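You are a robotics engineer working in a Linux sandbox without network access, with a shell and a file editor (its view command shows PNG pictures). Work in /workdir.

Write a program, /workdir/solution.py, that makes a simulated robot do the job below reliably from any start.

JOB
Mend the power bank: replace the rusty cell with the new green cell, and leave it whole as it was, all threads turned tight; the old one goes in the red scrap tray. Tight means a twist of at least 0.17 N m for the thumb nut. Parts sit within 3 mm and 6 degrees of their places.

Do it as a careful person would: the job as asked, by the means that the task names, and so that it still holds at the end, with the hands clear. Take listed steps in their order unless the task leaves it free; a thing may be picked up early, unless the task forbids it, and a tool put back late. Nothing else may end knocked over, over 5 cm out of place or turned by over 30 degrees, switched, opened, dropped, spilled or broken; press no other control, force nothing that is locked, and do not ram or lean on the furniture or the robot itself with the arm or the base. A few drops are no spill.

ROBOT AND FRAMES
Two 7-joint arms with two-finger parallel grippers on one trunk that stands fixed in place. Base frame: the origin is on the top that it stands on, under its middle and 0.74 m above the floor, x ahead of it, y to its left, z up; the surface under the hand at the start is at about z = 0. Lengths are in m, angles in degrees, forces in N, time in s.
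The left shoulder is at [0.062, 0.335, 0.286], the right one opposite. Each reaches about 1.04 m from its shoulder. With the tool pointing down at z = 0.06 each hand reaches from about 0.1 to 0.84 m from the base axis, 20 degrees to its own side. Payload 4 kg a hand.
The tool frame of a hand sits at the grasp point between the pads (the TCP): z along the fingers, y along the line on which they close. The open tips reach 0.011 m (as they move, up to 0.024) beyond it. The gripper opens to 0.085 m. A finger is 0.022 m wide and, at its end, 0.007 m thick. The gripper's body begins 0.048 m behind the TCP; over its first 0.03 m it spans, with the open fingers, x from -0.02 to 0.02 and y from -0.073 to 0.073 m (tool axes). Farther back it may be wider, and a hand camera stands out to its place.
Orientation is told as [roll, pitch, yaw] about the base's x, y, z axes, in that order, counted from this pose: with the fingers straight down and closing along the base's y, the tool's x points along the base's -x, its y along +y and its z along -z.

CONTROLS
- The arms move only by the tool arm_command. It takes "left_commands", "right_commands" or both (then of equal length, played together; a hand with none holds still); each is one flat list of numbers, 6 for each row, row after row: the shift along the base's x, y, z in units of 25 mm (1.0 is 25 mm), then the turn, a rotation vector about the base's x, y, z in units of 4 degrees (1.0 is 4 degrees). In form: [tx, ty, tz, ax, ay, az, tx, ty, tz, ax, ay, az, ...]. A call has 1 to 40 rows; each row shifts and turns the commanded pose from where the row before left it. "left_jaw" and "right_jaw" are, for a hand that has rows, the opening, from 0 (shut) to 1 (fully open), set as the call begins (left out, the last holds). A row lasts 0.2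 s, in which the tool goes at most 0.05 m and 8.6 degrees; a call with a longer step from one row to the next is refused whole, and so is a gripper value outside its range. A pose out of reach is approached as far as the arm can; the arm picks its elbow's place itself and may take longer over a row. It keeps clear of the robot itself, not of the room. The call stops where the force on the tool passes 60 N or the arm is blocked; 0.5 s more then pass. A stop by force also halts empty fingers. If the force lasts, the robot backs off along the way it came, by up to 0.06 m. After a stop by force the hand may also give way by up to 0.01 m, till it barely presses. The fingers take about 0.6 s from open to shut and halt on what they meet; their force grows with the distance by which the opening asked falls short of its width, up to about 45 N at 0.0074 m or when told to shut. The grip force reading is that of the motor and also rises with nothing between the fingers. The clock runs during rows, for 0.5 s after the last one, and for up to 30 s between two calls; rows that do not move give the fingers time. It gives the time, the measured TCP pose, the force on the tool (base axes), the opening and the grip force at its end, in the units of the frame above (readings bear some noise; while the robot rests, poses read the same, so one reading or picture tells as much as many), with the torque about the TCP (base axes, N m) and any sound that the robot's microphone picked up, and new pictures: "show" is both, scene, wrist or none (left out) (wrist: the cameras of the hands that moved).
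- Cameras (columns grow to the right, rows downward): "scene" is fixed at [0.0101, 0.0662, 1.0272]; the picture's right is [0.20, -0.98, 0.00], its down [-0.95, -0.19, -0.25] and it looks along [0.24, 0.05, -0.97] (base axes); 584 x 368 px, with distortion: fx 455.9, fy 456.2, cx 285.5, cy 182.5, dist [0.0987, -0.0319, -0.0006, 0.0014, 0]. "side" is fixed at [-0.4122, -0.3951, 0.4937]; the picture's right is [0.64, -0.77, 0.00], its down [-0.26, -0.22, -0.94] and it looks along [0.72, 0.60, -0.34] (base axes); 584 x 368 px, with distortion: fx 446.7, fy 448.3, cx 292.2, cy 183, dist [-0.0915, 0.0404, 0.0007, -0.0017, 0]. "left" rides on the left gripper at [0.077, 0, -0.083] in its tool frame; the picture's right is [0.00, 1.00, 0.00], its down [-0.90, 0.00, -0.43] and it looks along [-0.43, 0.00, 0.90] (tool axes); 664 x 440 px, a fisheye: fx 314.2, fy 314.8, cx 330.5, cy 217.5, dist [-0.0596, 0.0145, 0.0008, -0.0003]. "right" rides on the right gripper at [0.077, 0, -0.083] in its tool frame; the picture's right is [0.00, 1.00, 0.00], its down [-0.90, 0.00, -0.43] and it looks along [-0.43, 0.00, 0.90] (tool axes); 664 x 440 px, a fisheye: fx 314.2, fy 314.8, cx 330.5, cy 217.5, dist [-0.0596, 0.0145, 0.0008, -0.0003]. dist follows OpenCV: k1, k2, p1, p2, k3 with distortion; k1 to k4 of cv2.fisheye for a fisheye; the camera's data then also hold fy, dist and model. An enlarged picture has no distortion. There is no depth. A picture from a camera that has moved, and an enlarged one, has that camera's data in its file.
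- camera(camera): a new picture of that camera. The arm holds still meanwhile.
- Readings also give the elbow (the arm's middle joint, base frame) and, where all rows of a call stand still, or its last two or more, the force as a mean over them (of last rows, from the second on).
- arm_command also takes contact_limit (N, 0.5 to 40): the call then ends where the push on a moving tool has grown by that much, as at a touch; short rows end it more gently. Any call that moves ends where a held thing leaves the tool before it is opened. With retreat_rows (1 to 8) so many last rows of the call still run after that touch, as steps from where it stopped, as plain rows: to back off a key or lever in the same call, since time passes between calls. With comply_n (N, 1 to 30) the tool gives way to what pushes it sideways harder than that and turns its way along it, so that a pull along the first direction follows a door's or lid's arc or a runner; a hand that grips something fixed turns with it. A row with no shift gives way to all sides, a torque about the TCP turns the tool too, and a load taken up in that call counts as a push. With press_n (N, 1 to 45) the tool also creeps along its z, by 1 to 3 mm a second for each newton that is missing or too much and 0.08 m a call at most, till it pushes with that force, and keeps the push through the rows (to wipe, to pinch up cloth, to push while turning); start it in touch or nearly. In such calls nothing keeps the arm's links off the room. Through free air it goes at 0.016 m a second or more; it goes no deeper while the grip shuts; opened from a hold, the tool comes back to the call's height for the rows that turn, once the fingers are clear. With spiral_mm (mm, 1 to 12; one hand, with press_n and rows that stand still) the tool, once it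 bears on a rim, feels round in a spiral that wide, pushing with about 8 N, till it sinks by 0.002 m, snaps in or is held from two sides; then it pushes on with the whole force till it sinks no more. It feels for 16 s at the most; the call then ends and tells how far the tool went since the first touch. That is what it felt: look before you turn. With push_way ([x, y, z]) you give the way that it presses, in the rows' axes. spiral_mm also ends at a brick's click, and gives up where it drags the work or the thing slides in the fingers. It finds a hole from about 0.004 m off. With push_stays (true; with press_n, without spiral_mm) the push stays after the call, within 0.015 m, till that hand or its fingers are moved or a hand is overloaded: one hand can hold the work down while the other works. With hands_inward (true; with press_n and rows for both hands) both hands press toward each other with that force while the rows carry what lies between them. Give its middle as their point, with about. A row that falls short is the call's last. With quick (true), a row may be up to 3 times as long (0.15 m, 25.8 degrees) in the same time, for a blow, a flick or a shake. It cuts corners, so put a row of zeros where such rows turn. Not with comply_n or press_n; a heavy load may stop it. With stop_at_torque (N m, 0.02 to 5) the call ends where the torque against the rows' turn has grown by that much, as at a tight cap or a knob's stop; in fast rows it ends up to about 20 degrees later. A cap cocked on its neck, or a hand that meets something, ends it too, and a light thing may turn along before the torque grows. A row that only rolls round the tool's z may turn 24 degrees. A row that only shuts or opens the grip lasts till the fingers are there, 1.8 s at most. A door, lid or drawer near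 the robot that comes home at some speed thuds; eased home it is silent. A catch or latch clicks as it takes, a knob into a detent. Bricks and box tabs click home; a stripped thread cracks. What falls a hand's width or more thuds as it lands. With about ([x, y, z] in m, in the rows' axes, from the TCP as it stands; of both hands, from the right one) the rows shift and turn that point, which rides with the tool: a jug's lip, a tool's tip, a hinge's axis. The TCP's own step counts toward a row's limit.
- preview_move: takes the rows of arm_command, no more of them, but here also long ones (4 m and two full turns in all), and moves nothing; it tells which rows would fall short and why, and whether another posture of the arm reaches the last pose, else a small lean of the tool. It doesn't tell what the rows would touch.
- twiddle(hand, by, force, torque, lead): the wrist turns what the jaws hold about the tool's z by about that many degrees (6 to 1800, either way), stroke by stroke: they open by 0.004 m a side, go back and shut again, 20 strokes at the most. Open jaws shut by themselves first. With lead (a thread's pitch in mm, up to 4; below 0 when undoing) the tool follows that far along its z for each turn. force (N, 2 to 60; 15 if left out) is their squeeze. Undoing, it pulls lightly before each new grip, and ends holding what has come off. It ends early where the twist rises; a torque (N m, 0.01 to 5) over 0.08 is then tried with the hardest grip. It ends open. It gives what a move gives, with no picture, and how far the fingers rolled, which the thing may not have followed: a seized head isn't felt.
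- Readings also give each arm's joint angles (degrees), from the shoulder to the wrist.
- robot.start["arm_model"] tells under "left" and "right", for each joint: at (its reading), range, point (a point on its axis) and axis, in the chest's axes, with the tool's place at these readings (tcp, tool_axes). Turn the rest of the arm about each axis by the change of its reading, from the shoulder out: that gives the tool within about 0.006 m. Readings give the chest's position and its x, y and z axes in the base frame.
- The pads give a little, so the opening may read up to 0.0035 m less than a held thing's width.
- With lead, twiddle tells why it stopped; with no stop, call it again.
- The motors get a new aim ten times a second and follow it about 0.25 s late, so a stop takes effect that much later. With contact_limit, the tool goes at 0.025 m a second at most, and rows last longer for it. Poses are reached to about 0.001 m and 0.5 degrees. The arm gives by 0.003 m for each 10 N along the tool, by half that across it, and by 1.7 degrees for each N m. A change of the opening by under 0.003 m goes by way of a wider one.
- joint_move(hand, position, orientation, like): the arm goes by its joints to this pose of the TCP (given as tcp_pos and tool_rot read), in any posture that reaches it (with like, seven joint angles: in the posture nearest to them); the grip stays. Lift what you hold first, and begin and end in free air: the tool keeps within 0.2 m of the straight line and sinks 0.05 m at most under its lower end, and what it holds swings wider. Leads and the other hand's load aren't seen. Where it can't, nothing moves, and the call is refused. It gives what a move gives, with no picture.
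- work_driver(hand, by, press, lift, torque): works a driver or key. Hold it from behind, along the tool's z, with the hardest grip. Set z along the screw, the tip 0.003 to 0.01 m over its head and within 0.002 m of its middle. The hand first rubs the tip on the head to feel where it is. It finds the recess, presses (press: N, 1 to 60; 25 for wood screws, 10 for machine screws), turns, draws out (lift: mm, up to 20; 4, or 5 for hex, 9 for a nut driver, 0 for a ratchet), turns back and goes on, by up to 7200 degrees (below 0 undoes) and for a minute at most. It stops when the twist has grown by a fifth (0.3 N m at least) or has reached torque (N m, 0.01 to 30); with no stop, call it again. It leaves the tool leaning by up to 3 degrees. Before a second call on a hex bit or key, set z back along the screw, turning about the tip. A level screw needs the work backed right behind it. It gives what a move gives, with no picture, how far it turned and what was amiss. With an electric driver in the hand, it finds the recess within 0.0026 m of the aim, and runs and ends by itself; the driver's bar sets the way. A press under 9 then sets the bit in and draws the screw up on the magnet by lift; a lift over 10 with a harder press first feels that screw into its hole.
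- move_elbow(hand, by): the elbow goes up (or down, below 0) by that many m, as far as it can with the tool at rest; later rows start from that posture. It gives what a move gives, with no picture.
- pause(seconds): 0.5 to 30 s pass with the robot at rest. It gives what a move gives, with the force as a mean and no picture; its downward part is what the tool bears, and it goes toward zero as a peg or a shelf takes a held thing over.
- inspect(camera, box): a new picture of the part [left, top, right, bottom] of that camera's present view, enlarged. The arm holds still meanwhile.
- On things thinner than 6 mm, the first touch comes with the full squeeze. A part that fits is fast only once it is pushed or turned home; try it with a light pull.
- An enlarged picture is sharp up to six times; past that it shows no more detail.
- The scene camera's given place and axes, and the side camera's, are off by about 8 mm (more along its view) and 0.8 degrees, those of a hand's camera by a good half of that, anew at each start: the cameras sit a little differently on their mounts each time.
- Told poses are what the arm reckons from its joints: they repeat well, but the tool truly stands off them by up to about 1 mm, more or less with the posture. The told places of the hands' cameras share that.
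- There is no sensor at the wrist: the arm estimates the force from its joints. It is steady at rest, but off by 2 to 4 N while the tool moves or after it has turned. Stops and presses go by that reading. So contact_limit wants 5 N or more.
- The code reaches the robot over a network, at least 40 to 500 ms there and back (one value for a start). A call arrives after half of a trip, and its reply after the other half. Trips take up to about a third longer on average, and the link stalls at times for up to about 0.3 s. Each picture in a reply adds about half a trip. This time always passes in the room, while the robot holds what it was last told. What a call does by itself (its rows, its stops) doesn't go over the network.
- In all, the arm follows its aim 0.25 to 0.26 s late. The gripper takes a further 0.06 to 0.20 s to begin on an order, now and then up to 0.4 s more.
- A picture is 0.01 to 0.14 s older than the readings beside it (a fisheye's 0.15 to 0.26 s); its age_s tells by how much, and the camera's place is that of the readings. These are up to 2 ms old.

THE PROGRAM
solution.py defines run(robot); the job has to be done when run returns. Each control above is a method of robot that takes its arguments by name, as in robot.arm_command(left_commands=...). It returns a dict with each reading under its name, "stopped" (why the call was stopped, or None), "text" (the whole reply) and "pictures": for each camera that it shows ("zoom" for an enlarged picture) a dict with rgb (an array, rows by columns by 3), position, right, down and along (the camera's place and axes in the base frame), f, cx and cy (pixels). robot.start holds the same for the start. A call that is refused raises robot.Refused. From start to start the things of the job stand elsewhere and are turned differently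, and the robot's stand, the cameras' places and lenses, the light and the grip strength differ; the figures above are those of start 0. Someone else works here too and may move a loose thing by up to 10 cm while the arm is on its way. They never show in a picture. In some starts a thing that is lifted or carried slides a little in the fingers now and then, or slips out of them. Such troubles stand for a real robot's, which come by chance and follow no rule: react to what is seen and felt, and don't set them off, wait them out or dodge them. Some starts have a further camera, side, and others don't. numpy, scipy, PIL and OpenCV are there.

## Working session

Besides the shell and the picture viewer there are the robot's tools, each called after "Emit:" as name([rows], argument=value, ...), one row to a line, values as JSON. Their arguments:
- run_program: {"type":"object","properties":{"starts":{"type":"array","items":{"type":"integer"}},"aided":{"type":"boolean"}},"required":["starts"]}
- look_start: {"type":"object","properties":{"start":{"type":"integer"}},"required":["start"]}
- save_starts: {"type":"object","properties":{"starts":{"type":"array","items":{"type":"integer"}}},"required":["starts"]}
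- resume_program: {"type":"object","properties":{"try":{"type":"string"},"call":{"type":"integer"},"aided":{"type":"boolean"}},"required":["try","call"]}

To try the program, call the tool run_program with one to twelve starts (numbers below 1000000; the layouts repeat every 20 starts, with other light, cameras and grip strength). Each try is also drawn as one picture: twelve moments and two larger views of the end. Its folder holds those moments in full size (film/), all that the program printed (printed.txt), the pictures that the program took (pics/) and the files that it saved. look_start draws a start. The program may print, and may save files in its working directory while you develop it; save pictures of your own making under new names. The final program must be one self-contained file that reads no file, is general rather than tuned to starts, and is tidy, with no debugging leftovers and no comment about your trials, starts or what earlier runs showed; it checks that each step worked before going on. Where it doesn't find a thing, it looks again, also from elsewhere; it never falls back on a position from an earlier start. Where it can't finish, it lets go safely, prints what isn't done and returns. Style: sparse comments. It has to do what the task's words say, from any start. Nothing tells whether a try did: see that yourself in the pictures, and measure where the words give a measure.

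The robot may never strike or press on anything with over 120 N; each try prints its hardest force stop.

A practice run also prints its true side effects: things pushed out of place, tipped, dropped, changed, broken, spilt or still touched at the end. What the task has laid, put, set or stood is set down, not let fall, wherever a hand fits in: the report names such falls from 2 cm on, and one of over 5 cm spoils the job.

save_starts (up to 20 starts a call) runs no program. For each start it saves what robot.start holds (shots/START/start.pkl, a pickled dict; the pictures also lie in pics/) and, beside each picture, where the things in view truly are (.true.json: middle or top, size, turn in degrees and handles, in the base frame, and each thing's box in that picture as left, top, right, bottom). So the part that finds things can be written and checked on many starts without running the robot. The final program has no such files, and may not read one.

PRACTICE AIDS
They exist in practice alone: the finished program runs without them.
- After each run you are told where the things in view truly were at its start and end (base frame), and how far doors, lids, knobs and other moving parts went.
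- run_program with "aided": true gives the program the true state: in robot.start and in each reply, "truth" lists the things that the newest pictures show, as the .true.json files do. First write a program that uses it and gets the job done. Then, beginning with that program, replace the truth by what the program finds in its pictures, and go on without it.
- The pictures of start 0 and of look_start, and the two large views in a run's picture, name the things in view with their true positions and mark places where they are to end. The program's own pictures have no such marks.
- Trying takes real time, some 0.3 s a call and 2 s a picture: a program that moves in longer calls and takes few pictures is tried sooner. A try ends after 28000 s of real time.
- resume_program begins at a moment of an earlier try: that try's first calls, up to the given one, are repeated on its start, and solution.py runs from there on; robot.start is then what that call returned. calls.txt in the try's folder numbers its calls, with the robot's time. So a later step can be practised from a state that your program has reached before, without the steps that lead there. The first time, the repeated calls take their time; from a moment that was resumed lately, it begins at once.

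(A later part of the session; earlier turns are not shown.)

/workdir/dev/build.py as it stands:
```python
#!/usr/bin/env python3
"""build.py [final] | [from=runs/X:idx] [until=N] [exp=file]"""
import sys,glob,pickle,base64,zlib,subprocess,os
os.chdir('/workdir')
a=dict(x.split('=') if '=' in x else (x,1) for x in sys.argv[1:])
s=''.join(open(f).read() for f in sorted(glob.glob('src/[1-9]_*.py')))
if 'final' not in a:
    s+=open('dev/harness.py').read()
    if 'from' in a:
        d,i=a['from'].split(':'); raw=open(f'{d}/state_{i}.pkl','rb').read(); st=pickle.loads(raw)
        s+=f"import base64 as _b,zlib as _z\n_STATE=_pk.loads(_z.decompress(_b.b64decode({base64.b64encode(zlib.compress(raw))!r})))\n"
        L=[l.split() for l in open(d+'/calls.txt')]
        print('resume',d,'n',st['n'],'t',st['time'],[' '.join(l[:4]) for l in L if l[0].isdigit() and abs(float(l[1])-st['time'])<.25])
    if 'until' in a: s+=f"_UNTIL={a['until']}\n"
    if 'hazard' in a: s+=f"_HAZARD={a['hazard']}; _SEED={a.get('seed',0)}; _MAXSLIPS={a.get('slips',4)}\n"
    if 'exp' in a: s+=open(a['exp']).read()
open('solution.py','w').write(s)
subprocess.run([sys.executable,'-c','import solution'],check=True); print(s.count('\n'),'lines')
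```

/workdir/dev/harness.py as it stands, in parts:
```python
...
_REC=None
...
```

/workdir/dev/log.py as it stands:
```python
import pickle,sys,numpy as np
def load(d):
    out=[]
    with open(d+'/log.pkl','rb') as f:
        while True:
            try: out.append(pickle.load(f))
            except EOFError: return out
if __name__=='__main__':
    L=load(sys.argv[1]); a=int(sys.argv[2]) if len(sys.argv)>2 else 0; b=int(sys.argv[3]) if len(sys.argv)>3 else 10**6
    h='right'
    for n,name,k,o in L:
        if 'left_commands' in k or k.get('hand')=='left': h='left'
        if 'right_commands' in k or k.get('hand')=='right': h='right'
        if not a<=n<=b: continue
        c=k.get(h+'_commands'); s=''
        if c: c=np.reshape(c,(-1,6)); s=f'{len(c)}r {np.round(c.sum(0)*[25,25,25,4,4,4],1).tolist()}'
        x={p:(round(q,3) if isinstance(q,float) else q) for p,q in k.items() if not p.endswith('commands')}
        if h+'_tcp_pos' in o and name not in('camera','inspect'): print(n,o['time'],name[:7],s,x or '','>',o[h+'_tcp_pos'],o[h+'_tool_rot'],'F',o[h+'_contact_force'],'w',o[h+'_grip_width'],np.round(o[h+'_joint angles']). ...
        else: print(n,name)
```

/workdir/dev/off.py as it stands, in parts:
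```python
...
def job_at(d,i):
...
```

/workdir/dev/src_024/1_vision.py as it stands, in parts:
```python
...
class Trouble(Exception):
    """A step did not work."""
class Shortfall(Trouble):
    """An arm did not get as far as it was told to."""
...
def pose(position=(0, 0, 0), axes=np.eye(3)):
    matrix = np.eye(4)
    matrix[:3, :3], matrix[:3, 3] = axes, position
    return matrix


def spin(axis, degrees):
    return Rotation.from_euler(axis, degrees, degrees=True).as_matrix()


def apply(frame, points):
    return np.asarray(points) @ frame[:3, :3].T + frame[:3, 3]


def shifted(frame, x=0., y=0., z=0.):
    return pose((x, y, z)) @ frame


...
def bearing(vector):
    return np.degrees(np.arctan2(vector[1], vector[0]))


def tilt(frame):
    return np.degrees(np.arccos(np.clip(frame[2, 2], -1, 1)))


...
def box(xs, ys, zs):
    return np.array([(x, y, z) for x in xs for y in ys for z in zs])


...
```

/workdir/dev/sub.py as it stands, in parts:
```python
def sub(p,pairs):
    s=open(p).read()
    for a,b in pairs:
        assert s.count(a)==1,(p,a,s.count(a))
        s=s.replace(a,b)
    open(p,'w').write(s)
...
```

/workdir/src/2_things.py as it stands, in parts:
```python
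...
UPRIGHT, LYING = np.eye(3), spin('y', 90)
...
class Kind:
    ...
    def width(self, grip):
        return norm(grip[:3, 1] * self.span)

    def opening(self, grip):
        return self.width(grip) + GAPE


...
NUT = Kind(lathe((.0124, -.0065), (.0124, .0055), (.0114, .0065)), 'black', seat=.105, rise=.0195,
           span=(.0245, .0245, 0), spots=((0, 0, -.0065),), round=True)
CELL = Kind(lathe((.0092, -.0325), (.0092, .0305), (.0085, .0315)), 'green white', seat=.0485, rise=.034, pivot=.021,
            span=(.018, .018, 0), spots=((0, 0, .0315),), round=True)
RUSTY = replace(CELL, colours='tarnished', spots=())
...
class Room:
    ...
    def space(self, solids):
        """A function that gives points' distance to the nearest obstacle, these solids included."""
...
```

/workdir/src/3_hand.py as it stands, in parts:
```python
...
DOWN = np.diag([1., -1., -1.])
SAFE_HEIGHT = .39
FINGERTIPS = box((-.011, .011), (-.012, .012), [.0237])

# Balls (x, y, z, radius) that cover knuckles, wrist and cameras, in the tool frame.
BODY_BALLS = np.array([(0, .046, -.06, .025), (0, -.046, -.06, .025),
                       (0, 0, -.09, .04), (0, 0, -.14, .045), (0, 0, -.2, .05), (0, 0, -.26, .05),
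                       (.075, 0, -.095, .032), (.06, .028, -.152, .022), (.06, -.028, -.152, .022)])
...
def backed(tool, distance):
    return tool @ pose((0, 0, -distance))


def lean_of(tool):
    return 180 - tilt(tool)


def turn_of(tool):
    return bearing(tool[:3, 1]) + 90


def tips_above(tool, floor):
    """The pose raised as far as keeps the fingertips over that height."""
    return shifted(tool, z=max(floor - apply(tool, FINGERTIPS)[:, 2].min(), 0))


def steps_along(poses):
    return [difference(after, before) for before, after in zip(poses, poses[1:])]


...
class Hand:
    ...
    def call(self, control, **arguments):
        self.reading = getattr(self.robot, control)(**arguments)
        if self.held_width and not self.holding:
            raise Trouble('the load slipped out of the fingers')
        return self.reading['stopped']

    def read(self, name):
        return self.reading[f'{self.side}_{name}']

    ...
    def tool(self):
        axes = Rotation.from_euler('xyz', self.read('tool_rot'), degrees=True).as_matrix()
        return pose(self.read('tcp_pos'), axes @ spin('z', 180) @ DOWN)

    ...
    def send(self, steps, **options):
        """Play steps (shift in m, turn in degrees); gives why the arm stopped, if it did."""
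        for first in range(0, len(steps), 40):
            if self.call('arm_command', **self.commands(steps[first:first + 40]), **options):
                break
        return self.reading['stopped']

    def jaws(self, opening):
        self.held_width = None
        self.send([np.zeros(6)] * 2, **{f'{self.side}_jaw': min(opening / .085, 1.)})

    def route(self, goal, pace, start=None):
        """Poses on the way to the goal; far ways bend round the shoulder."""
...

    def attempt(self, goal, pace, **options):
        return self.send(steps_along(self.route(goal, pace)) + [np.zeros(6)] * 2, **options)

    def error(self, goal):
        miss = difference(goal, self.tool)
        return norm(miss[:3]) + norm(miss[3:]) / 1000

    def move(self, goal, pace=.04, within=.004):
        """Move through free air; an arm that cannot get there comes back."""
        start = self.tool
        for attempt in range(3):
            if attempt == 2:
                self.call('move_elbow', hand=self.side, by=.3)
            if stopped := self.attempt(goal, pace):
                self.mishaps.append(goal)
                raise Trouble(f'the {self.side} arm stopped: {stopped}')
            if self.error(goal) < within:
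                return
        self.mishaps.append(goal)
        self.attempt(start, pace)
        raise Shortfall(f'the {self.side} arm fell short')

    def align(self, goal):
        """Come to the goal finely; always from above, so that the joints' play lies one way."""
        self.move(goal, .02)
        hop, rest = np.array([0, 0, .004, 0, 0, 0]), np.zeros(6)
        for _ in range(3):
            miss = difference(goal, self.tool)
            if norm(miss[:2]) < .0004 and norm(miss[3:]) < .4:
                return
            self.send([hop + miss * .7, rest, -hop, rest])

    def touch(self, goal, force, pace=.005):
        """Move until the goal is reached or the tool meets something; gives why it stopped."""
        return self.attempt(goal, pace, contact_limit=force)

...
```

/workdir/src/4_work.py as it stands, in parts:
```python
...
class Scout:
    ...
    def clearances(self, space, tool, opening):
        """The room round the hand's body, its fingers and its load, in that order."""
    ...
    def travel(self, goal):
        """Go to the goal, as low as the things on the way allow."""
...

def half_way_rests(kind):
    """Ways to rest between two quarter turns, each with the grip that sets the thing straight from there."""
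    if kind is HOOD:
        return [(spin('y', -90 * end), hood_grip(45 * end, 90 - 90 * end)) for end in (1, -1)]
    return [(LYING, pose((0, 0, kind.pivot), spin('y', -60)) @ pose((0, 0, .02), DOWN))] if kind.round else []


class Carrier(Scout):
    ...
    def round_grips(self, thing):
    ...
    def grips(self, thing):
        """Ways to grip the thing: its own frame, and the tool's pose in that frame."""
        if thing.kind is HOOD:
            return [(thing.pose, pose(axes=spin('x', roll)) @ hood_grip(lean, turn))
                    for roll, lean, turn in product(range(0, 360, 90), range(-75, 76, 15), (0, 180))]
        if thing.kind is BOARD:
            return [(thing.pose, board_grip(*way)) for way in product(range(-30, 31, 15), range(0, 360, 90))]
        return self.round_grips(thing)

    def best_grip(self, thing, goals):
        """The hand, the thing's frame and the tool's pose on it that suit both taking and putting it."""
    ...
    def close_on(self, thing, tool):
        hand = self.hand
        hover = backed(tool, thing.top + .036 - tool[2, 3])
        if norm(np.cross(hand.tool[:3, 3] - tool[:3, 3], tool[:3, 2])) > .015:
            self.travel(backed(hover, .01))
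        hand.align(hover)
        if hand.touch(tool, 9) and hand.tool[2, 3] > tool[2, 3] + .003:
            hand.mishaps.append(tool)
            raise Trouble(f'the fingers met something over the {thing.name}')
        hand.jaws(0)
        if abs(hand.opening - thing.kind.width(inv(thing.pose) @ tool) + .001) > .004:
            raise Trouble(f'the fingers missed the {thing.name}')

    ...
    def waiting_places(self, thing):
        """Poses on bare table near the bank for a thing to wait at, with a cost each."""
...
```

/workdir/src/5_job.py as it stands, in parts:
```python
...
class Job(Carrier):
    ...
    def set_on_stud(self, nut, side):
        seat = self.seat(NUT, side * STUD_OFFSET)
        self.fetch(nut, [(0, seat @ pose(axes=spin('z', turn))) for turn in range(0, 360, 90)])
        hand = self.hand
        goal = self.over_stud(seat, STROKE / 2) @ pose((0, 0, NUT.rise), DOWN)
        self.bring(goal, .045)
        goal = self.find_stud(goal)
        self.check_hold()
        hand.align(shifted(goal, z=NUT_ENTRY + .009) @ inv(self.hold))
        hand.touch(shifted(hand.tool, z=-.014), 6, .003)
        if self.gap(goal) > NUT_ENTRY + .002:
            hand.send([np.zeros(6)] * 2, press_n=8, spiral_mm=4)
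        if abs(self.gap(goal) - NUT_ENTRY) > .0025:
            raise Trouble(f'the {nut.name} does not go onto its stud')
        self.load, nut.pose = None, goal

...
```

```bash
cd /workdir && grep -n "== 10" runs/030_start102/out.txt | head -1; awk '/== 10 /{f=1} f' runs/030_start102/out.txt | head -42 | cut -c1-200; python3 dev/log.py runs/030_start102 360 420 | cut -c1-230 | grep -v "camera\|inspect" | head -50
```

```text
95:[330 596s] == 10 tighten the first nut
[330 596s] == 10 tighten the first nut
[331 596s]    grip first thumb nut right turn 45 lean 0
[337 604s]    locate first thumb nut True [340.   10.1   6.7] 44.9 tilt 0.0 [0.77 0.96] err [-0.  -0.9 -0.3] yaw 0.0 Ttilt 0
[341 610s]      align 4 [-0.1 -0.2 -0.6 -0.3  0.   0.1]
[342 612s]      touch False [ 0.2 -0.3  0.4] z 26.6 F [3.3, 1.8, 0.8]
[344 615s]      touch False [ 0.  -0.2  0.1] z 56.6 F [-1.3, 1.7, 0.9]
[346 620s] arm_command: stopped in row 14 (right hand): the held thing left the tool; the commanded pose is now the measured one thud
Trying to tighten the first nut: the load slipped out of the fingers
[346 620s] !! TROUBLE; recover
[357 647s]    contrast 1.63
[357 647s]    spots [-0.19  0.98  0.  ] 1.23 [0.72]
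[360 653s]    contrast 0.05
[360 653s]    spots [ 0.19 -0.98 -0.  ] -0.35 [0.82]
[360 653s]    search first thumb nut [291.4  36.8  12.1] 101 tilt 90 err [ 0.4 -0.2  0.1] yaw 0.0 Ttilt 85
[360 653s] == 10 tighten the first nut
[361 653s]    grip first thumb nut right turn 101 lean 45
[370 664s]    otherwise False
[370 664s]    locate first thumb nut True [291.3  37.   11.9] 100.6 tilt 90.0 [0.4  0.91] err [ 0.3  0.  -0.1] yaw 0.0 Ttilt 85
Trying to tighten the first nut: the right arm fell short
[375 672s] !! TROUBLE; recover
[377 675s] == 10 tighten the first nut
[378 675s]    grip first thumb nut right turn 101 lean 45
[386 686s]    otherwise False
[386 686s]    locate first thumb nut True [291.4  36.4  12.2] 101.1 tilt 90.0 [0.5  0.31] err [ 0.4 -0.6  0.2] yaw 0.0 Ttilt 85
[390 693s]      align 4 [ 2.9 -0.1  0.8  0.2  0.2 -0.1]
[391 694s]      touch True [  8.2 -19.4  21.1] z 47.4 F [1.2, -0.9, 0.7]
Trying to tighten the first nut: the fingers met something over the first thumb nut
[391 694s] !! TROUBLE; recover
[393 698s] == 10 tighten the first nut
[394 698s]    grip first thumb nut right turn 101 lean 0
[401 706s]    locate first thumb nut True [291.4  37.1  12.3] 101.1 tilt 90.0 [0.78 1.  ] err [0.4 0.1 0.3] yaw 0.0 Ttilt 85
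Trying to tighten the first nut: the right arm fell short
[406 713s] !! TROUBLE; recover
[408 715s] == 10 tighten the first nut
[409 715s]    grip first thumb nut right turn 101 lean 30
[416 723s]    otherwise False
[416 723s]    locate first thumb nut True [291.6  36.1  12.6] 100.5 tilt 90.0 [0.   0.25] err [ 0.6 -0.9  0.6] yaw 0.0 Ttilt 85
[418 727s]      align 2 [-0.3  0.1  0.2  0.1  0.   0. ]
[419 729s]      touch True [ 4.6 -5.7 10.2] z 39.7 F [3.1, 2.9, 3.6]
Trying to tighten the first nut: the fingers met something over the first thumb nut
[419 729s] !! TROUBLE; recover
[421 733s] == 10 tighten the first nut
361 preview_move
362 655.1 arm_com 2r [0.0, 0.0, 0.0, 0.0, 0.0, 0.0] {'right_jaw': np.float64(0.488)} > [0.2803, 0.0586, 0.155] [0.3, -0.1, -84.8] F [-1.2, 0.7, 0.5] w 0.0416 [78, 29, 26, 100, -15, 54, 49] 
363 657.8 arm_com 9r [4.2, 14.3, -10.0, -44.5, -6.0, 5.5]  > [0.2842, 0.0724, 0.1449] [-0.4, -45.0, -78.9] F [-1.8, -0.5, 0.5] w 0.0416 [85, 61, 30, 57, 1, 102, 40] 
364 659.0 arm_com 3r [0.3, 0.5, -9.9, 0.1, -0.3, 0.0]  > [0.2843, 0.0731, 0.1353] [-0.4, -45.0, -78.9] F [-2.7, 0.4, 0.5] w 0.0416 [85, 62, 30, 58, 1, 102, 40] 
366 660.4 arm_com 3r [0.0, 0.0, 9.7, 0.0, 0.0, 0.0]  > [0.2852, 0.073, 0.1453] [-0.4, -45.0, -78.9] F [-1.6, 0.7, -0.9] w 0.0416 [85, 61, 30, 57, 1, 102, 40] 
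367 661.5 arm_com 3r [-13.2, 18.8, -0.3, 0.1, -0.3, 0.0]  > [0.2711, 0.0916, 0.1444] [0.3, -45.1, -79.4] F [-3.8, 0.0, 0.6] w 0.0416 [86, 63, 29, 52, 0, 106, 38] 
368 662.9 arm_com 4r [6.1, 19.5, -39.4, 0.1, 0.2, 0.0]  > [0.2775, 0.111, 0.106] [0.2, -45.2, -79.4] F [-3.1, 0.8, 2.5] w 0.0416 [84, 69, 28, 46, -1, 107, 37] 
369 664.0 arm_com 3r [-0.3, 0.1, -24.1, 0.2, 0.2, 0.1]  > [0.2772, 0.1111, 0.0812] [0.4, -44.7, -79.5] F [-2.6, 0.3, 1.6] w 0.0416 [84, 70, 27, 47, -1, 104, 36] 
371 666.5 arm_com 5r [6.0, -30.5, -30.9, -0.3, 0.2, -0.2]  > [0.285, 0.0868, 0.0544] [-0.8, -44.6, -79.7] F [2.2, 14.2, 3.4] w 0.0408 [84, 70, 28, 54, -3, 98, 37] 
372 667.6 arm_com 3r [-1.8, -6.2, -4.1, -0.3, -0.6, 0.8]  > [0.2847, 0.0866, 0.055] [-0.3, -45.0, -79.8] F [5.9, 26.7, 9.8] w 0.0403 [84, 70, 29, 54, -2, 98, 37] 
373 669.2 move_el  {'hand': 'right', 'by': 0.3} > [0.2845, 0.0865, 0.0548] [-0.4, -45.0, -79.9] F [6.6, 25.5, 10.0] w 0.0403 [76, 69, 7, 53, 14, 99, 26] 
374 670.3 arm_com 3r [-1.3, -5.9, -4.5, 0.1, -0.3, 0.7]  > [0.2838, 0.0864, 0.0547] [-0.2, -44.9, -80.0] F [9.9, 37.4, 14.5] w 0.04 [76, 68, 7, 53, 14, 98, 26] 
375 671.9 arm_com 5r [-6.6, 24.7, 26.5, 0.3, -0.4, 0.9]  > [0.2761, 0.0923, 0.0685] [1.7, -45.3, -78.3] F [1.7, -0.5, -2.0] w 0.0408 [78, 67, 7, 54, 15, 99, 26] 
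376 673.0 arm_com 2r [0.0, 0.0, 0.0, 0.0, 0.0, 0.0] {'right_jaw': 0.68} > [0.2793, 0.0924, 0.0715] [1.5, -45.4, -77.9] F [7.4, -2.4, 3.9] w 0.0572 [78, 67, 7, 54, 16, 99, 27] 
377 675.2 arm_com 8r [0.0, 0.0, 80.5, 0.0, 0.0, 0.0]  > [0.2733, 0.0933, 0.1489] [1.3, -45.2, -77.6] F [0.2, 2.1, 0.4] w 0.058 [78, 61, 7, 53, 16, 106, 29] 
378 preview_move
379 677.0 arm_com 2r [0.0, 0.0, 0.0, 0.0, 0.0, 0.0] {'right_jaw': np.float64(0.488)} > [0.2733, 0.0932, 0.1486] [1.3, -45.2, -77.6] F [-0.6, 1.3, 0.5] w 0.0421 [78, 61, 7, 53, 16, 106, 29] 
380 681.0 arm_com 14r [37.8, -162.5, -43.6, 88.1, 19.4, -2.0]  > [0.3115, -0.0696, 0.1056] [-0.1, 45.0, -79.6] F [-2.8, 2.3, 1.6] w 0.0421 [-30, 51, -56, 134, -28, 11, 116] 
381 682.1 arm_com 3r [-0.4, 0.3, -30.6, 0.0, -0.1, 0.1]  > [0.3106, -0.0688, 0.0748] [-0.2, 45.0, -79.6] F [-1.8, -0.6, 1.7] w 0.0421 [-28, 57, -54, 134, -26, 5, 117] 
383 683.7 arm_com 4r [0.0, 0.0, 40.2, 0.0, 0.0, 0.0]  > [0.3112, -0.0692, 0.1151] [-0.1, 45.0, -79.6] F [-4.5, 1.8, 0.8] w 0.0421 [-30, 48, -56, 134, -31, 13, 117] 
384 685.1 arm_com 4r [-7.2, 38.1, -0.1, 0.0, -0.1, 0.1]  > [0.3032, -0.0306, 0.1152] [-0.1, 45.0, -79.6] F [-3.4, 1.6, 1.7] w 0.0421 [-23, 50, -58, 133, -33, 7, 114] 
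385 686.2 arm_com 3r [0.8, -0.5, -20.2, 0.0, -0.1, 0.1]  > [0.3038, -0.0304, 0.0947] [-0.2, 45.0, -79.6] F [-5.0, 3.1, 2.4] w 0.0421 [-22, 54, -57, 134, -32, 3, 115] 
387 688.8 arm_com 6r [-5.1, 29.8, -44.2, 0.0, -0.1, 0.6]  > [0.3019, -0.001, 0.0516] [0.0, 44.8, -78.6] F [1.6, 1.2, 5.5] w 0.0416 [-16, 63, -55, 132, -29, -5, 115] 
388 690.1 arm_com 4r [-2.3, 0.3, -0.7, 0.1, 0.0, -0.2]  > [0.3017, -0.0008, 0.0514] [0.0, 44.7, -78.6] F [4.4, 0.2, 5.6] w 0.0416 [-16, 63, -55, 132, -29, -5, 115] 
389 691.5 arm_com 4r [-2.1, 0.1, -0.6, 0.2, 0.0, -0.2]  > [0.3016, -0.0008, 0.051] [-0.5, 44.9, -79.1] F [8.0, 2.7, 7.6] w 0.0411 [-16, 63, -55, 132, -29, -5, 115] 
390 692.8 arm_com 4r [-2.0, 0.1, -0.3, 0.1, -0.2, -0.1]  > [0.3016, -0.0007, 0.0513] [-0.2, 45.2, -79.1] F [10.9, 1.4, 9.4] w 0.0411 [-16, 64, -56, 132, -29, -6, 115] 
391 694.3 arm_com 12r [-7.6, 23.9, -25.0, -0.2, -0.2, 0.1] {'contact_limit': 9} > [0.3022, 0.0038, 0.0474] [-1.2, 45.0, -79.3] F [1.2, -0.9, 0.7] w 0.0421 [-15, 64, -55, 131, -29, -4, 114] stopped in row 4 (right hand): the force 
392 695.4 arm_com 2r [0.0, 0.0, 0.0, 0.0, 0.0, 0.0] {'right_jaw': 0.695} > [0.3062, 0.0037, 0.0482] [-1.3, 45.0, -79.7] F [6.5, 1.7, 1.6] w 0.058 [-15, 64, -54, 130, -29, -4, 114] 
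393 697.8 arm_com 9r [0.0, 0.0, 103.8, 0.0, 0.0, 0.0]  > [0.3023, 0.0038, 0.1518] [-1.0, 45.1, -79.2] F [-0.3, -0.7, -0.3] w 0.0588 [-18, 43, -59, 129, -33, 13, 105] 
394 preview_move
395 699.6 arm_com 2r [0.0, 0.0, 0.0, 0.0, 0.0, 0.0] {'right_jaw': np.float64(0.488)} > [0.3022, 0.0037, 0.1517] [-1.0, 45.1, -79.2] F [0.3, -0.3, -0.2] w 0.0421 [-18, 43, -59, 129, -33, 13, 105] 
396 702.0 arm_com 8r [-1.4, -14.9, -46.7, -44.1, -9.5, -0.1]  > [0.3004, -0.011, 0.1052] [0.3, 0.1, -78.9] F [-0.2, -0.8, -0.3] w 0.0421 [52, 28, -2, 112, 1, 39, 47] 
398 703.4 arm_com 3r [0.0, 0.0, 39.8, 0.0, 0.0, 0.0]  > [0.3003, -0.0114, 0.1447] [0.3, 0.1, -78.9] F [1.1, -1.1, -2.8] w 0.0421 [51, 24, -2, 110, 1, 46, 47] 
399 704.8 arm_com 4r [-10.1, 54.2, 0.3, -0.2, 0.3, 0.0]  > [0.2901, 0.0426, 0.145] [0.2, -0.1, -78.8] F [-0.4, -3.5, 0.1] w 0.0421 [57, 28, -1, 102, 1, 50, 42] 
400 705.9 arm_com 3r [0.1, 0.2, -10.0, 0.1, 0.2, -0.1]  > [0.2903, 0.0429, 0.135] [-0.3, 0.1, -78.8] F [-0.2, -0.3, -0.4] w 0.0421 [57, 29, -2, 103, 1, 48, 42] 
402 707.9 arm_com 6r [-0.2, 0.6, -74.3, -0.0, -0.3, -0.1]  > [0.294, 0.0447, 0.0633] [-0.3, 0.4, -79.1] F [5.0, 0.9, 7.3] w 0.0416 [56, 37, -2, 106, 1, 37, 42] 
403 709.0 arm_com 3r [-3.9, -1.2, -2.6, -0.3, -0.4, 0.2]  > [0.2934, 0.0442, 0.0634] [-0.1, 0.3, -79.5] F [9.9, 1.1, 8.8] w 0.0408 [56, 37, -2, 106, 1, 37, 42] 
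404 709.9 move_el  {'hand': 'right', 'by': 0.3} > [0.2934, 0.0441, 0.0633] [-0.1, 0.3, -79.5] F [9.9, 1.6, 8.6] w 0.0408 [56, 37, -2, 106, 1, 37, 42] 
405 711.0 arm_com 3r [-3.3, -0.6, -2.6, -0.3, -0.2, 0.6]  > [0.2929, 0.0444, 0.0633] [-0.3, 0.1, -79.0] F [16.1, 0.3, 12.0] w 0.0408 [56, 37, -2, 106, 1, 37, 42] 
406 712.8 arm_com 6r [-2.6, -1.5, 71.7, 0.0, -0.0, 0.2]  > [0.2805, 0.0403, 0.1266] [0.5, -0.7, -78.3] F [1.5, -2.5, -1.6] w 0.0421 [58, 29, -2, 104, 2, 47, 40] 
407 713.9 arm_com 2r [0.0, 0.0, 0.0, 0.0, 0.0, 0.0] {'right_jaw': 0.695} > [0.2805, 0.0403, 0.1266] [0.5, -0.7, -78.3] F [0.8, -2.4, -2.2] w 0.0588 [58, 29, -2, 104, 2, 47, 40] 
408 715.3 arm_com 4r [0.0, 0.0, 25.4, 0.0, 0.0, 0.0]  > [0.2804, 0.0402, 0.1523] [0.5, -0.7, -78.3] F [-1.8, -1.6, -3.1] w 0.0588 [58, 27, -2, 103, 2, 51, 40] 
409 preview_move
410 717.0 arm_com 2r [0.0, 0.0, 0.0, 0.0, 0.0, 0.0] {'right_jaw': np.float64(0.488)} > [0.2803, 0.0402, 0.152] [0.5, -0.7, -78.3] F [-2.4, -1.6, -1.9] w 0.0421 [58, 27, -2, 103, 2, 51, 40] 
411 719.3 arm_com 6r [64.3, -72.6, -47.0, 30.0, 6.5, -0.5]  > [0.3452, -0.0319, 0.1053] [0.2, 30.0, -78.9] F [1.4, 0.2, 0.2] w 0.0421 [0, 34, -34, 123, -30, 21, 101] 
412 720.4 arm_com 3r [-0.6, -0.5, -29.9, -0.0, 0.2, 0.1]  > [0.3442, -0.033, 0.0751] [-0.3, 30.1, -78.6] F [-0.4, 0.1, 0.2] w 0.0421 [0, 40, -35, 124, -30, 16, 104] 
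414 721.8 arm_com 3r [0.0, 0.0, 29.9, 0.0, 0.0, 0.0]  > [0.3443, -0.0329, 0.1052] [-0.3, 30.1, -78.6] F [-0.7, 0.2, 0.5] w 0.0421 [0, 34, -34, 123, -30, 22, 101] 
415 723.2 arm_com 4r [-44.3, 26.1, 9.8, -0.0, -0.3, -0.5]  > [0.2999, -0.0071, 0.1152] [0.2, 30.0, -79.0] F [0.1, -0.7, -1.0] w 0.0421 [5, 31, -36, 128, -36, 16, 99] 
417 725.7 arm_com 6r [-4.2, 21.0, -58.5, -0.0, 0.2, -0.4]  > [0.2953, 0.014, 0.0563] [0.0, 30.1, -79.5] F [0.6, -0.9, -0.7] w 0.0421 [8, 44, -39, 128, -36, 2, 101] 
418 727.1 arm_com 4r [0.3, -0.1, 0.3, -0.1, -0.0, -0.0]  > [0.2954, 0.014, 0.0569] [0.0, 30.1, -79.5] F [0.5, -1.4, -1.8] w 0.0421 [8, 43, -39, 128, -35, 2, 100] 
```

View /workdir/runs/030_start102/film.png

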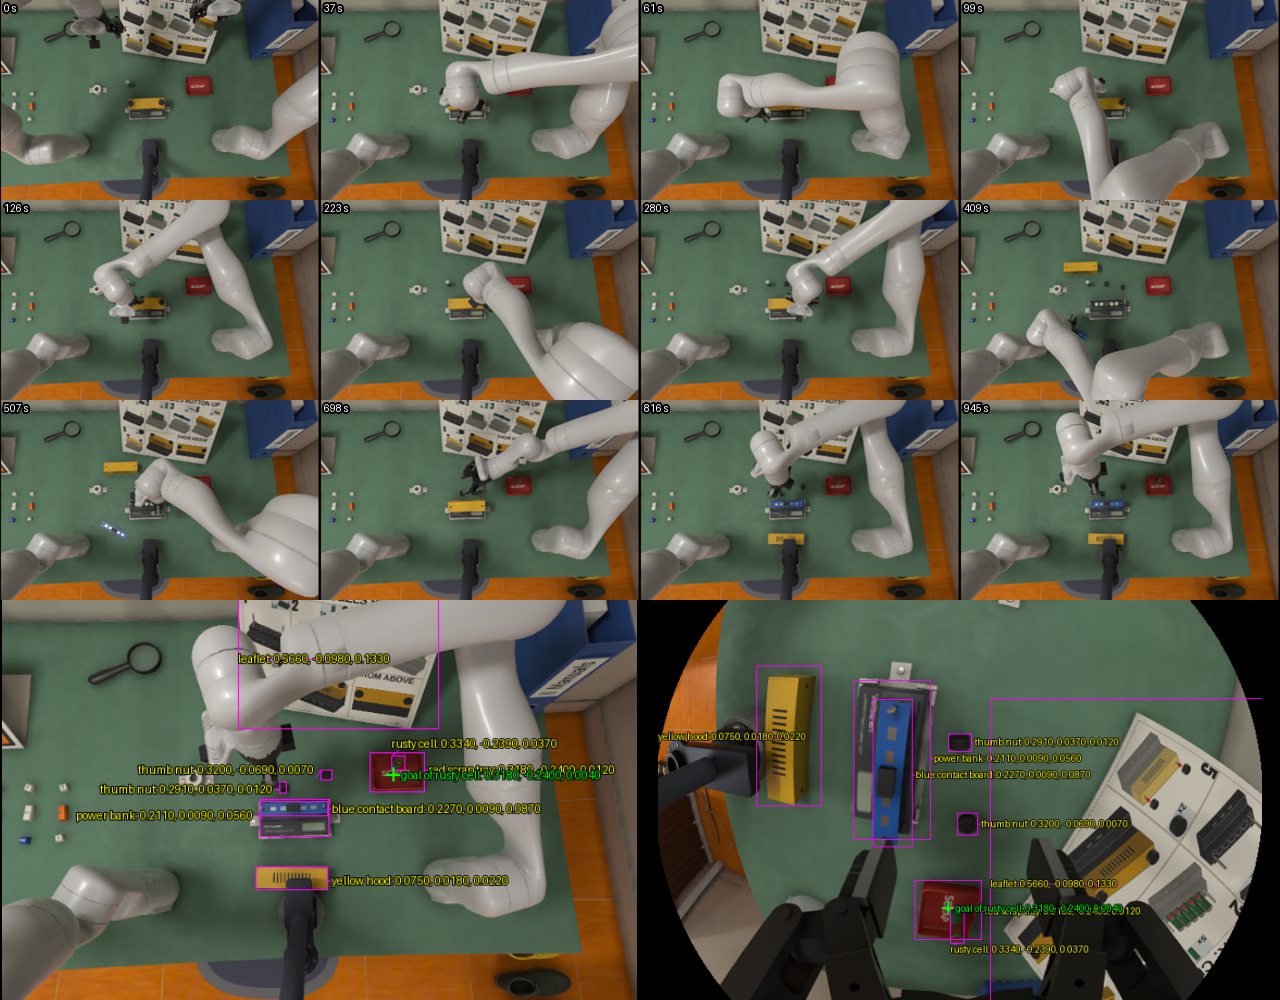

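```bash
cd /workdir && cp -r src dev/src_030 && cat dev/sub.py && cat dev/exp/cell.py && python3 - <<'E'
import sys; sys.path.insert(0,'dev')
from sub import sub
sub('src/2_things.py',"span=(.0245, .0245, 0), spots","span=(.0245, .0245, .013), spots")
sub('src/2_things.py',"span=(.018, .018, 0), spots","span=(.018, .018, .065), spots")
sub('src/3_hand.py',"FINGERTIPS = box((-.011, .011), (-.012, .012), [.0237])\n","REST = np.zeros(6)\n")
sub('src/3_hand.py','''def tips_above(tool, floor):
    """The pose raised as far as keeps the fingertips over that height."""
    return shifted(tool, z=max(floor - apply(tool, FINGERTIPS)[:, 2].min(), 0))
''','''def tips_above(tool, floor, opening=0.):
    """The pose raised as far as keeps the fingertips over that height."""
    tips = box((-.011, .011), (-.012, .012), [.0237 - 21 * opening ** 3])
    return shifted(tool, z=max(floor - apply(tool, tips)[:, 2].min(), 0))
''')
sub('src/3_hand.py',"self.send([np.zeros(6)] * 2, **{f'","self.send([REST] * 2, **{f'")
sub('src/3_hand.py','''    def attempt(self, goal, pace, **options):
        return self.send(steps_along(self.route(goal, pace)) + [np.zeros(6)] * 2, **options)

''','''    def steps_to(self, goal, pace):
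        return steps_along(self.route(goal, pace)) + [REST] * 2

''')
sub('src/3_hand.py','''        """Move through free air; an arm that cannot get there comes back."""
        start = self.tool
        for attempt in range(3):
            if attempt == 2:
                self.call('move_elbow', hand=self.side, by=.3)
            if stopped := self.attempt(goal, pace):
                self.mishaps.append(goal)
                raise Trouble(f'the {self.side} arm stopped: {stopped}')
            if self.error(goal) < within:
                return
        self.mishaps.append(goal)
        self.attempt(start, pace)
        raise Shortfall(f'the {self.side} arm fell short')
''','''        """Move through free air; an arm that cannot get there comes back."""
        start = self.tool
        for attempt in range(3):
            if attempt == 2:
                self.call('move_elbow', hand=self.side, by=.3)
            steps = self.steps_to(goal, pace)
            if stopped := self.send(steps):
                self.mishaps.append(goal)
                raise Trouble(f'the {self.side} arm stopped: {stopped}')
            if self.error(goal) < within:
                return
            if norm(self.read('contact_force')) > 9:
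                self.send([-step for step in steps[::-1]])
                break
        else:
            self.send(self.steps_to(start, pace))
        self.mishaps.append(goal)
        raise Shortfall(f'the {self.side} arm fell short')
''')
sub('src/3_hand.py','''        hop, rest = np.array([0, 0, .004, 0, 0, 0]), np.zeros(6)
''','''        hop = np.array([0, 0, .004, 0, 0, 0])
''')
sub('src/3_hand.py',"[hop + miss * .7, rest, -hop, rest]","[hop + miss * .7, REST, -hop, REST]")
sub('src/3_hand.py',"return self.attempt(goal, pace, contact_limit=force)","return self.send(self.steps_to(goal, pace), contact_limit=force)")
sub('src/5_job.py',"hand.send([np.zeros(6)] * 2, press_n","hand.send([REST] * 2, press_n")
sub('src/4_work.py','''def half_way_rests(kind):''','''def end_grips(thing):
    """Grips on the two ends of a round thing that lies on its side."""
    centre, heading = thing.pose[:3, 3], spin('z', bearing(thing.pose[:3, 2]))
    for roll, turn in product(range(-30, 31, 15), (90, -90)):
        leaning = heading @ spin('x', roll)
        frame, aim = pose(centre, leaning @ LYING), pose(centre, leaning @ spin('z', turn) @ DOWN)
        yield frame, inv(frame) @ tips_above(backed(aim, .013), thing.bottom + .002, thing.kind.span[2])


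def half_way_rests(kind):''')
sub('src/4_work.py','''        return self.round_grips(thing)
''','''        return [*self.round_grips(thing), *(end_grips(thing) if abs(tilt(thing.pose) - 90) < 12 else ())]
''')
sub('src/4_work.py','''        hand = self.hand
        hover = backed(tool, thing.top + .036 - tool[2, 3])
        if norm(np.cross(hand.tool[:3, 3] - tool[:3, 3], tool[:3, 2])) > .015:
            self.travel(backed(hover, .01))
        hand.align(hover)
        if hand.touch(tool, 9) and hand.tool[2, 3] > tool[2, 3] + .003:
            hand.mishaps.append(tool)
            raise Trouble(f'the fingers met something over the {thing.name}')
        hand.jaws(0)
''','''        def feel_to(goal, pace):
            if hand.touch(goal, 9, pace) and hand.tool[2, 3] > goal[2, 3] + .003:
                hand.mishaps.append(tool)
                hand.move(backed(hand.tool, .03), .012, .008)
                raise Trouble(f'the hand met something over the {thing.name}')

        hand = self.hand
        hover = backed(tool, thing.top + .036 - tool[2, 3])
        if norm(np.cross(hand.tool[:3, 3] - tool[:3, 3], tool[:3, 2])) > .015:
            self.travel(backed(hover, .04))
        if self.clearances(self.space(thing), hover, hand.opening)[:len(BODY_BALLS)].min() < .015:
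            feel_to(backed(hover, .004), .01)
        hand.align(hover)
        feel_to(tool, .005)
        hand.jaws(0)
''')
E
grep -n "attempt(\|FINGERTIPS\|np.zeros(6)" src/*.py
```

```text
def sub(p,pairs):
    s=open(p).read()
    for a,b in pairs:
        assert s.count(a)==1,(p,a,s.count(a))
        s=s.replace(a,b)
    open(p,'w').write(s)
def between(p,a,b,new):
    s=open(p).read()
    assert s.count(a)==1,(p,a,s.count(a))
    i=s.index(a); j=s.index(b,i+1) if b else len(s)
    open(p,'w').write(s[:i]+new+s[j:])
def _EXPERIMENT(job,steps):
    _REC.n=259
    def a():
        job.rusty.pose=pose((.27,-.11,.009),LYING); job.hood.pose=pose((.428,-.004,.023),spin('z',88)@spin('x',90))
        job.search(job.rusty)
    return [('search',a),steps[0]]
src/3_hand.py:7:FINGERTIPS = box((-.011, .011), (-.012, .012), [.0237])
src/3_hand.py:34:    return shifted(tool, z=max(floor - apply(tool, FINGERTIPS)[:, 2].min(), 0))
src/3_hand.py:155:        self.send([np.zeros(6)] * 2, **{f'{self.side}_jaw': min(opening / .085, 1.)})
src/3_hand.py:174:    def attempt(self, goal, pace, **options):
src/3_hand.py:175:        return self.send(steps_along(self.route(goal, pace)) + [np.zeros(6)] * 2, **options)
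src/3_hand.py:187:            if stopped := self.attempt(goal, pace):
src/3_hand.py:193:        self.attempt(start, pace)
src/3_hand.py:199:        hop, rest = np.array([0, 0, .004, 0, 0, 0]), np.zeros(6)
src/3_hand.py:208:        return self.attempt(goal, pace, contact_limit=force)
src/5_job.py:246:            hand.send([np.zeros(6)] * 2, press_n=8, spiral_mm=4)Traceback (most recent call last):
  File "<stdin>", line 3, in <module>
TypeError: sub() takes 2 positional arguments but 3 were given
```

```bash
cd /workdir && python3 - <<'E'
s=open('dev/sub.py').read().replace("def sub(p,pairs):\n","def sub(p,pairs,new=None):\n    if new is not None: pairs=[(pairs,new)]\n")
open('dev/sub.py','w').write(s)
E
python3 - <<'E'
import sys; sys.path.insert(0,'dev')
from sub import sub
sub('src/2_things.py',"span=(.0245, .0245, 0), spots","span=(.0245, .0245, .013), spots")
sub('src/2_things.py',"span=(.018, .018, 0), spots","span=(.018, .018, .065), spots")
sub('src/3_hand.py',"FINGERTIPS = box((-.011, .011), (-.012, .012), [.0237])\n","REST = np.zeros(6)\n")
sub('src/3_hand.py','''def tips_above(tool, floor):
    """The pose raised as far as keeps the fingertips over that height."""
    return shifted(tool, z=max(floor - apply(tool, FINGERTIPS)[:, 2].min(), 0))
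''','''def tips_above(tool, floor, opening=0.):
    """The pose raised as far as keeps the fingertips over that height."""
    tips = box((-.011, .011), (-.012, .012), [.0237 - 21 * opening ** 3])
    return shifted(tool, z=max(floor - apply(tool, tips)[:, 2].min(), 0))
''')
sub('src/3_hand.py',"self.send([np.zeros(6)] * 2, **{f'","self.send([REST] * 2, **{f'")
sub('src/3_hand.py','''    def attempt(self, goal, pace, **options):
        return self.send(steps_along(self.route(goal, pace)) + [np.zeros(6)] * 2, **options)

''','''    def steps_to(self, goal, pace):
        return steps_along(self.route(goal, pace)) + [REST] * 2

''')
sub('src/3_hand.py','''        """Move through free air; an arm that cannot get there comes back."""
        start = self.tool
        for attempt in range(3):
            if attempt == 2:
                self.call('move_elbow', hand=self.side, by=.3)
            if stopped := self.attempt(goal, pace):
                self.mishaps.append(goal)
                raise Trouble(f'the {self.side} arm stopped: {stopped}')
            if self.error(goal) < within:
                return
        self.mishaps.append(goal)
        self.attempt(start, pace)
        raise Shortfall(f'the {self.side} arm fell short')
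''','''        """Move through free air; an arm that cannot get there comes back."""
        start = self.tool
        for attempt in range(3):
            if attempt == 2:
                self.call('move_elbow', hand=self.side, by=.3)
            steps = self.steps_to(goal, pace)
            if stopped := self.send(steps):
                self.mishaps.append(goal)
                raise Trouble(f'the {self.side} arm stopped: {stopped}')
            if self.error(goal) < within:
                return
            if norm(self.read('contact_force')) > 9:
                self.send([-step for step in steps[::-1]])
                break
        else:
            self.send(self.steps_to(start, pace))
        self.mishaps.append(goal)
        raise Shortfall(f'the {self.side} arm fell short')
''')
sub('src/3_hand.py','''        hop, rest = np.array([0, 0, .004, 0, 0, 0]), np.zeros(6)
''','''        hop = np.array([0, 0, .004, 0, 0, 0])
''')
sub('src/3_hand.py',"[hop + miss * .7, rest, -hop, rest]","[hop + miss * .7, REST, -hop, REST]")
sub('src/3_hand.py',"return self.attempt(goal, pace, contact_limit=force)","return self.send(self.steps_to(goal, pace), contact_limit=force)")
sub('src/5_job.py',"hand.send([np.zeros(6)] * 2, press_n","hand.send([REST] * 2, press_n")
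sub('src/4_work.py','''def half_way_rests(kind):''','''def end_grips(thing):
    """Grips on the two ends of a round thing that lies on its side."""
    centre, heading = thing.pose[:3, 3], spin('z', bearing(thing.pose[:3, 2]))
    for roll, turn in product(range(-30, 31, 15), (90, -90)):
        leaning = heading @ spin('x', roll)
        frame, aim = pose(centre, leaning @ LYING), pose(centre, leaning @ spin('z', turn) @ DOWN)
        yield frame, inv(frame) @ tips_above(backed(aim, .013), thing.bottom + .002, thing.kind.span[2])


def half_way_rests(kind):''')
sub('src/4_work.py','''        return self.round_grips(thing)
''','''        return [*self.round_grips(thing), *(end_grips(thing) if abs(tilt(thing.pose) - 90) < 12 else ())]
''')
sub('src/4_work.py','''        hand = self.hand
        hover = backed(tool, thing.top + .036 - tool[2, 3])
        if norm(np.cross(hand.tool[:3, 3] - tool[:3, 3], tool[:3, 2])) > .015:
            self.travel(backed(hover, .01))
        hand.align(hover)
        if hand.touch(tool, 9) and hand.tool[2, 3] > tool[2, 3] + .003:
            hand.mishaps.append(tool)
            raise Trouble(f'the fingers met something over the {thing.name}')
        hand.jaws(0)
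''','''        def feel_to(goal, pace):
            if hand.touch(goal, 9, pace) and hand.tool[2, 3] > goal[2, 3] + .003:
                hand.mishaps.append(tool)
                hand.move(backed(hand.tool, .03), .012, .008)
                raise Trouble(f'the hand met something over the {thing.name}')

        hand = self.hand
        hover = backed(tool, thing.top + .036 - tool[2, 3])
        if norm(np.cross(hand.tool[:3, 3] - tool[:3, 3], tool[:3, 2])) > .015:
            self.travel(backed(hover, .03))
        if self.clearances(self.space(thing), hover, hand.opening)[:len(BODY_BALLS)].min() < .015:
            feel_to(backed(hover, .004), .01)
        hand.align(hover)
        feel_to(tool, .005)
        hand.jaws(0)
''')
E
grep -n "attempt(\|FINGERTIPS\|np.zeros(6)" src/*.py
cat > /tmp/t1.py <<'E'
exec(open('/workdir/dev/off.py').read())
job=job_at('/workdir/runs/030_start102',10)
nut=job.nuts[0]
for kind,thing,r in ((NUT,nut,.0122),(CELL,job.cell,.0092)):
  for x in (.262,.275,.291,.31,.33,.15,.13):
    thing.pose=pose((x,.037,r),spin('z',101)@LYING)
    b=job.best_grip(thing,job.waiting_places(thing))
    if not b: print(x,None); continue
    h,f,g=b; t=f@g
    print(thing.name,x,h.side,'w',round(kind.width(g),4),'turn',round(turn_of(t)),'lean',round(lean_of(t)),np.round(t[:3,3],4),'clear',np.round(job.clearances(job.space(thing),t,kind.opening(g))*1e3).astype(int))
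  thing.pose=pose((.34,.01,.0065))
E
python3 /tmp/t1.py
```

```text
src/3_hand.py:7:REST = np.zeros(6)
first thumb nut 0.262 right w 0.013 turn 11 lean 30 [0.2684 0.0382 0.0278] clear [ 32  14  23  50  86  67  89  78 100   4  11  20  -2   3   9]
first thumb nut 0.275 right w 0.013 turn 11 lean 30 [0.2814 0.0382 0.0278] clear [45 27 36 62 73 56 78 65 87 17 24 33 11 16 22]
first thumb nut 0.291 right w 0.013 turn 11 lean 15 [0.2943 0.0376 0.0275] clear [ 43  26  27  51  96  94  80  81 102  33  36  39  27  28  28]
first thumb nut 0.31 right w 0.013 turn 11 lean 0 [0.31   0.037  0.0255] clear [ 44  26  20  37  80 135  85  98 109  52  50  48  46  42  36]
first thumb nut 0.33 right w 0.0245 turn 101 lean 30 [0.3268 0.0536 0.0291] clear [ 91   1  29  37  75 128  37  62  68  90  88  90  44  36  22]
first thumb nut 0.15 right w 0.0245 turn 101 lean 30 [0.1468 0.0536 0.0291] clear [ -2  22  31  48  78  48  66  85  75 -11  -6  -7  30  31  25]
first thumb nut 0.13 right w 0.0245 turn 101 lean 30 [0.1268 0.0536 0.0291] clear [ 9 13 38 57 72 42 74 77 74  8  8  2 17 15 14]
new cell 0.262 right w 0.065 turn 11 lean 30 [0.2684 0.0382 0.023 ] clear [ 32  14  23  49  85  66  44  78 100   9  16  24  -7  -2   5]
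new cell 0.275 right w 0.065 turn 11 lean 30 [0.2814 0.0382 0.023 ] clear [40 27 36 61 73 55 50 65 87 22 25 28  6 11 17]
new cell 0.291 right w 0.065 turn 11 lean 15 [0.2943 0.0376 0.0222] clear [ 43  26  27  48  92  94  68  81 102  21  19  28  22  23  23]
new cell 0.31 right w 0.065 turn 11 lean 0 [0.31   0.037  0.0222] clear [ 44  26  20  35  77 132  82  98 108   3  10  27  41  37  32]
new cell 0.33 right w 0.018 turn 101 lean 30 [0.3248 0.064  0.028 ] clear [ 84  -1  29  40  79 133  28  56  72  31  43  59  31  36  23]
new cell 0.15 right w 0.018 turn 101 lean 30 [0.1448 0.064  0.028 ] clear [ 3 31 35 53 67 38 70 76 65 -7 -4 -5 32 35 34]
new cell 0.13 right w 0.018 turn 101 lean 30 [0.1248 0.064  0.028 ] clear [15 19 45 65 61 31 67 67 64 13 11  4 24 25 25]
```

```bash
cd /workdir && cat > dev/exp/nut102.py <<'E'
def _EXPERIMENT(job,steps):
    _REC.n=360
    job.nuts[0].pose=pose((.2914,.0368,.0121),spin('z',101)@LYING)
    return steps
E
python3 dev/build.py from=runs/030_start102:10 exp=dev/exp/nut102.py; sed -n '358,364p' runs/030_start102/calls.txt | cut -c1-120
```

```text
resume runs/030_start102 n 330 t 596.3 ['329 596.3 s arm_command', '330 596.4 s camera']
1681 lines
358 653.1 s arm_command
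359 653.2 s camera
360 653.3 s inspect
361 653.8 s preview_move
362 655.1 s arm_command
363 657.8 s arm_command
364 659.0 s arm_command
```

Emit:
resume_program(try="030_start102", call=360, aided=true)

```text
start 102: the program ran to its end; ended at 2855 s after 1399 calls; force stops 0; side effects: none; picture: runs/031_start102/film.png
truly, at the start (base frame, m): green cell middle [0.337, 0.097, 0.033], turned 116.0 degrees; yellow hood middle [0.228, 0.01, 0.075], turned -90.0 degrees; thumb nut middle [0.228, 0.078, 0.105], turned -90.0 degrees; thumb nut middle [0.228, -0.058, 0.105], turned -90.0 degrees; scrap top [0.318, -0.24, 0.004], turned -90.0 degrees; leaflet middle [0.566, -0.098, 0.133], turned -102.0 degrees; red scrap tray middle [0.318, -0.24, 0.012], turned -90.0 degrees; ring binder middle [0.588, -0.54, 0.159], turned -90.0 degrees; power bank middle [0.212, 0.01, 0.056], turned -90.0 degrees; magnifying glass middle [0.618, 0.43, 0.009], turned -65.0 degrees
truly, at the end (base frame, m): green cell middle [0.228, 0.009, 0.049], turned 146.0 degrees; yellow hood middle [0.228, 0.01, 0.075], turned -90.0 degrees; thumb nut middle [0.318, 0.031, 0.012], turned 153.0 degrees; thumb nut middle [0.32, -0.069, 0.007], turned -12.0 degrees; rusty cell middle [0.334, -0.239, 0.037], turned -111.0 degrees; scrap top [0.318, -0.24, 0.004], turned -90.0 degrees; power bank middle [0.212, 0.01, 0.056], turned -90.0 degrees; leaflet middle [0.566, -0.098, 0.133], turned -102.0 degrees; red scrap tray middle [0.318, -0.24, 0.012], turned -90.0 degrees
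Trying to tighten the first nut: the right arm stopped: stopped in row 14 (right hand): the arm was blocked (upper arm on somethin
Trying to tighten the first nut: the right arm stopped: stopped in row 2 (right hand): the arm was blocked (upper arm on something
Trying to tighten the first nut: the right arm stopped: stopped in row 2 (right hand): the arm was blocked (upper arm on something
Trying to tighten the first nut: the first thumb nut does not stay put
Trying to tighten the first nut: the first thumb nut does not stay put
Trying to tighten the first nut: the first thumb nut does not stay put
Trying to tighten the first nut: the first thumb nut does not stay put
Trying to tighten the first nut: the first thumb nut does not stay put
Trying to tighten the first nut: the first thumb nut does not stay put
Trying to tighten the first nut: the first thumb nut does not stay put
Not done: tighten the first nut, tighten the second nut
```

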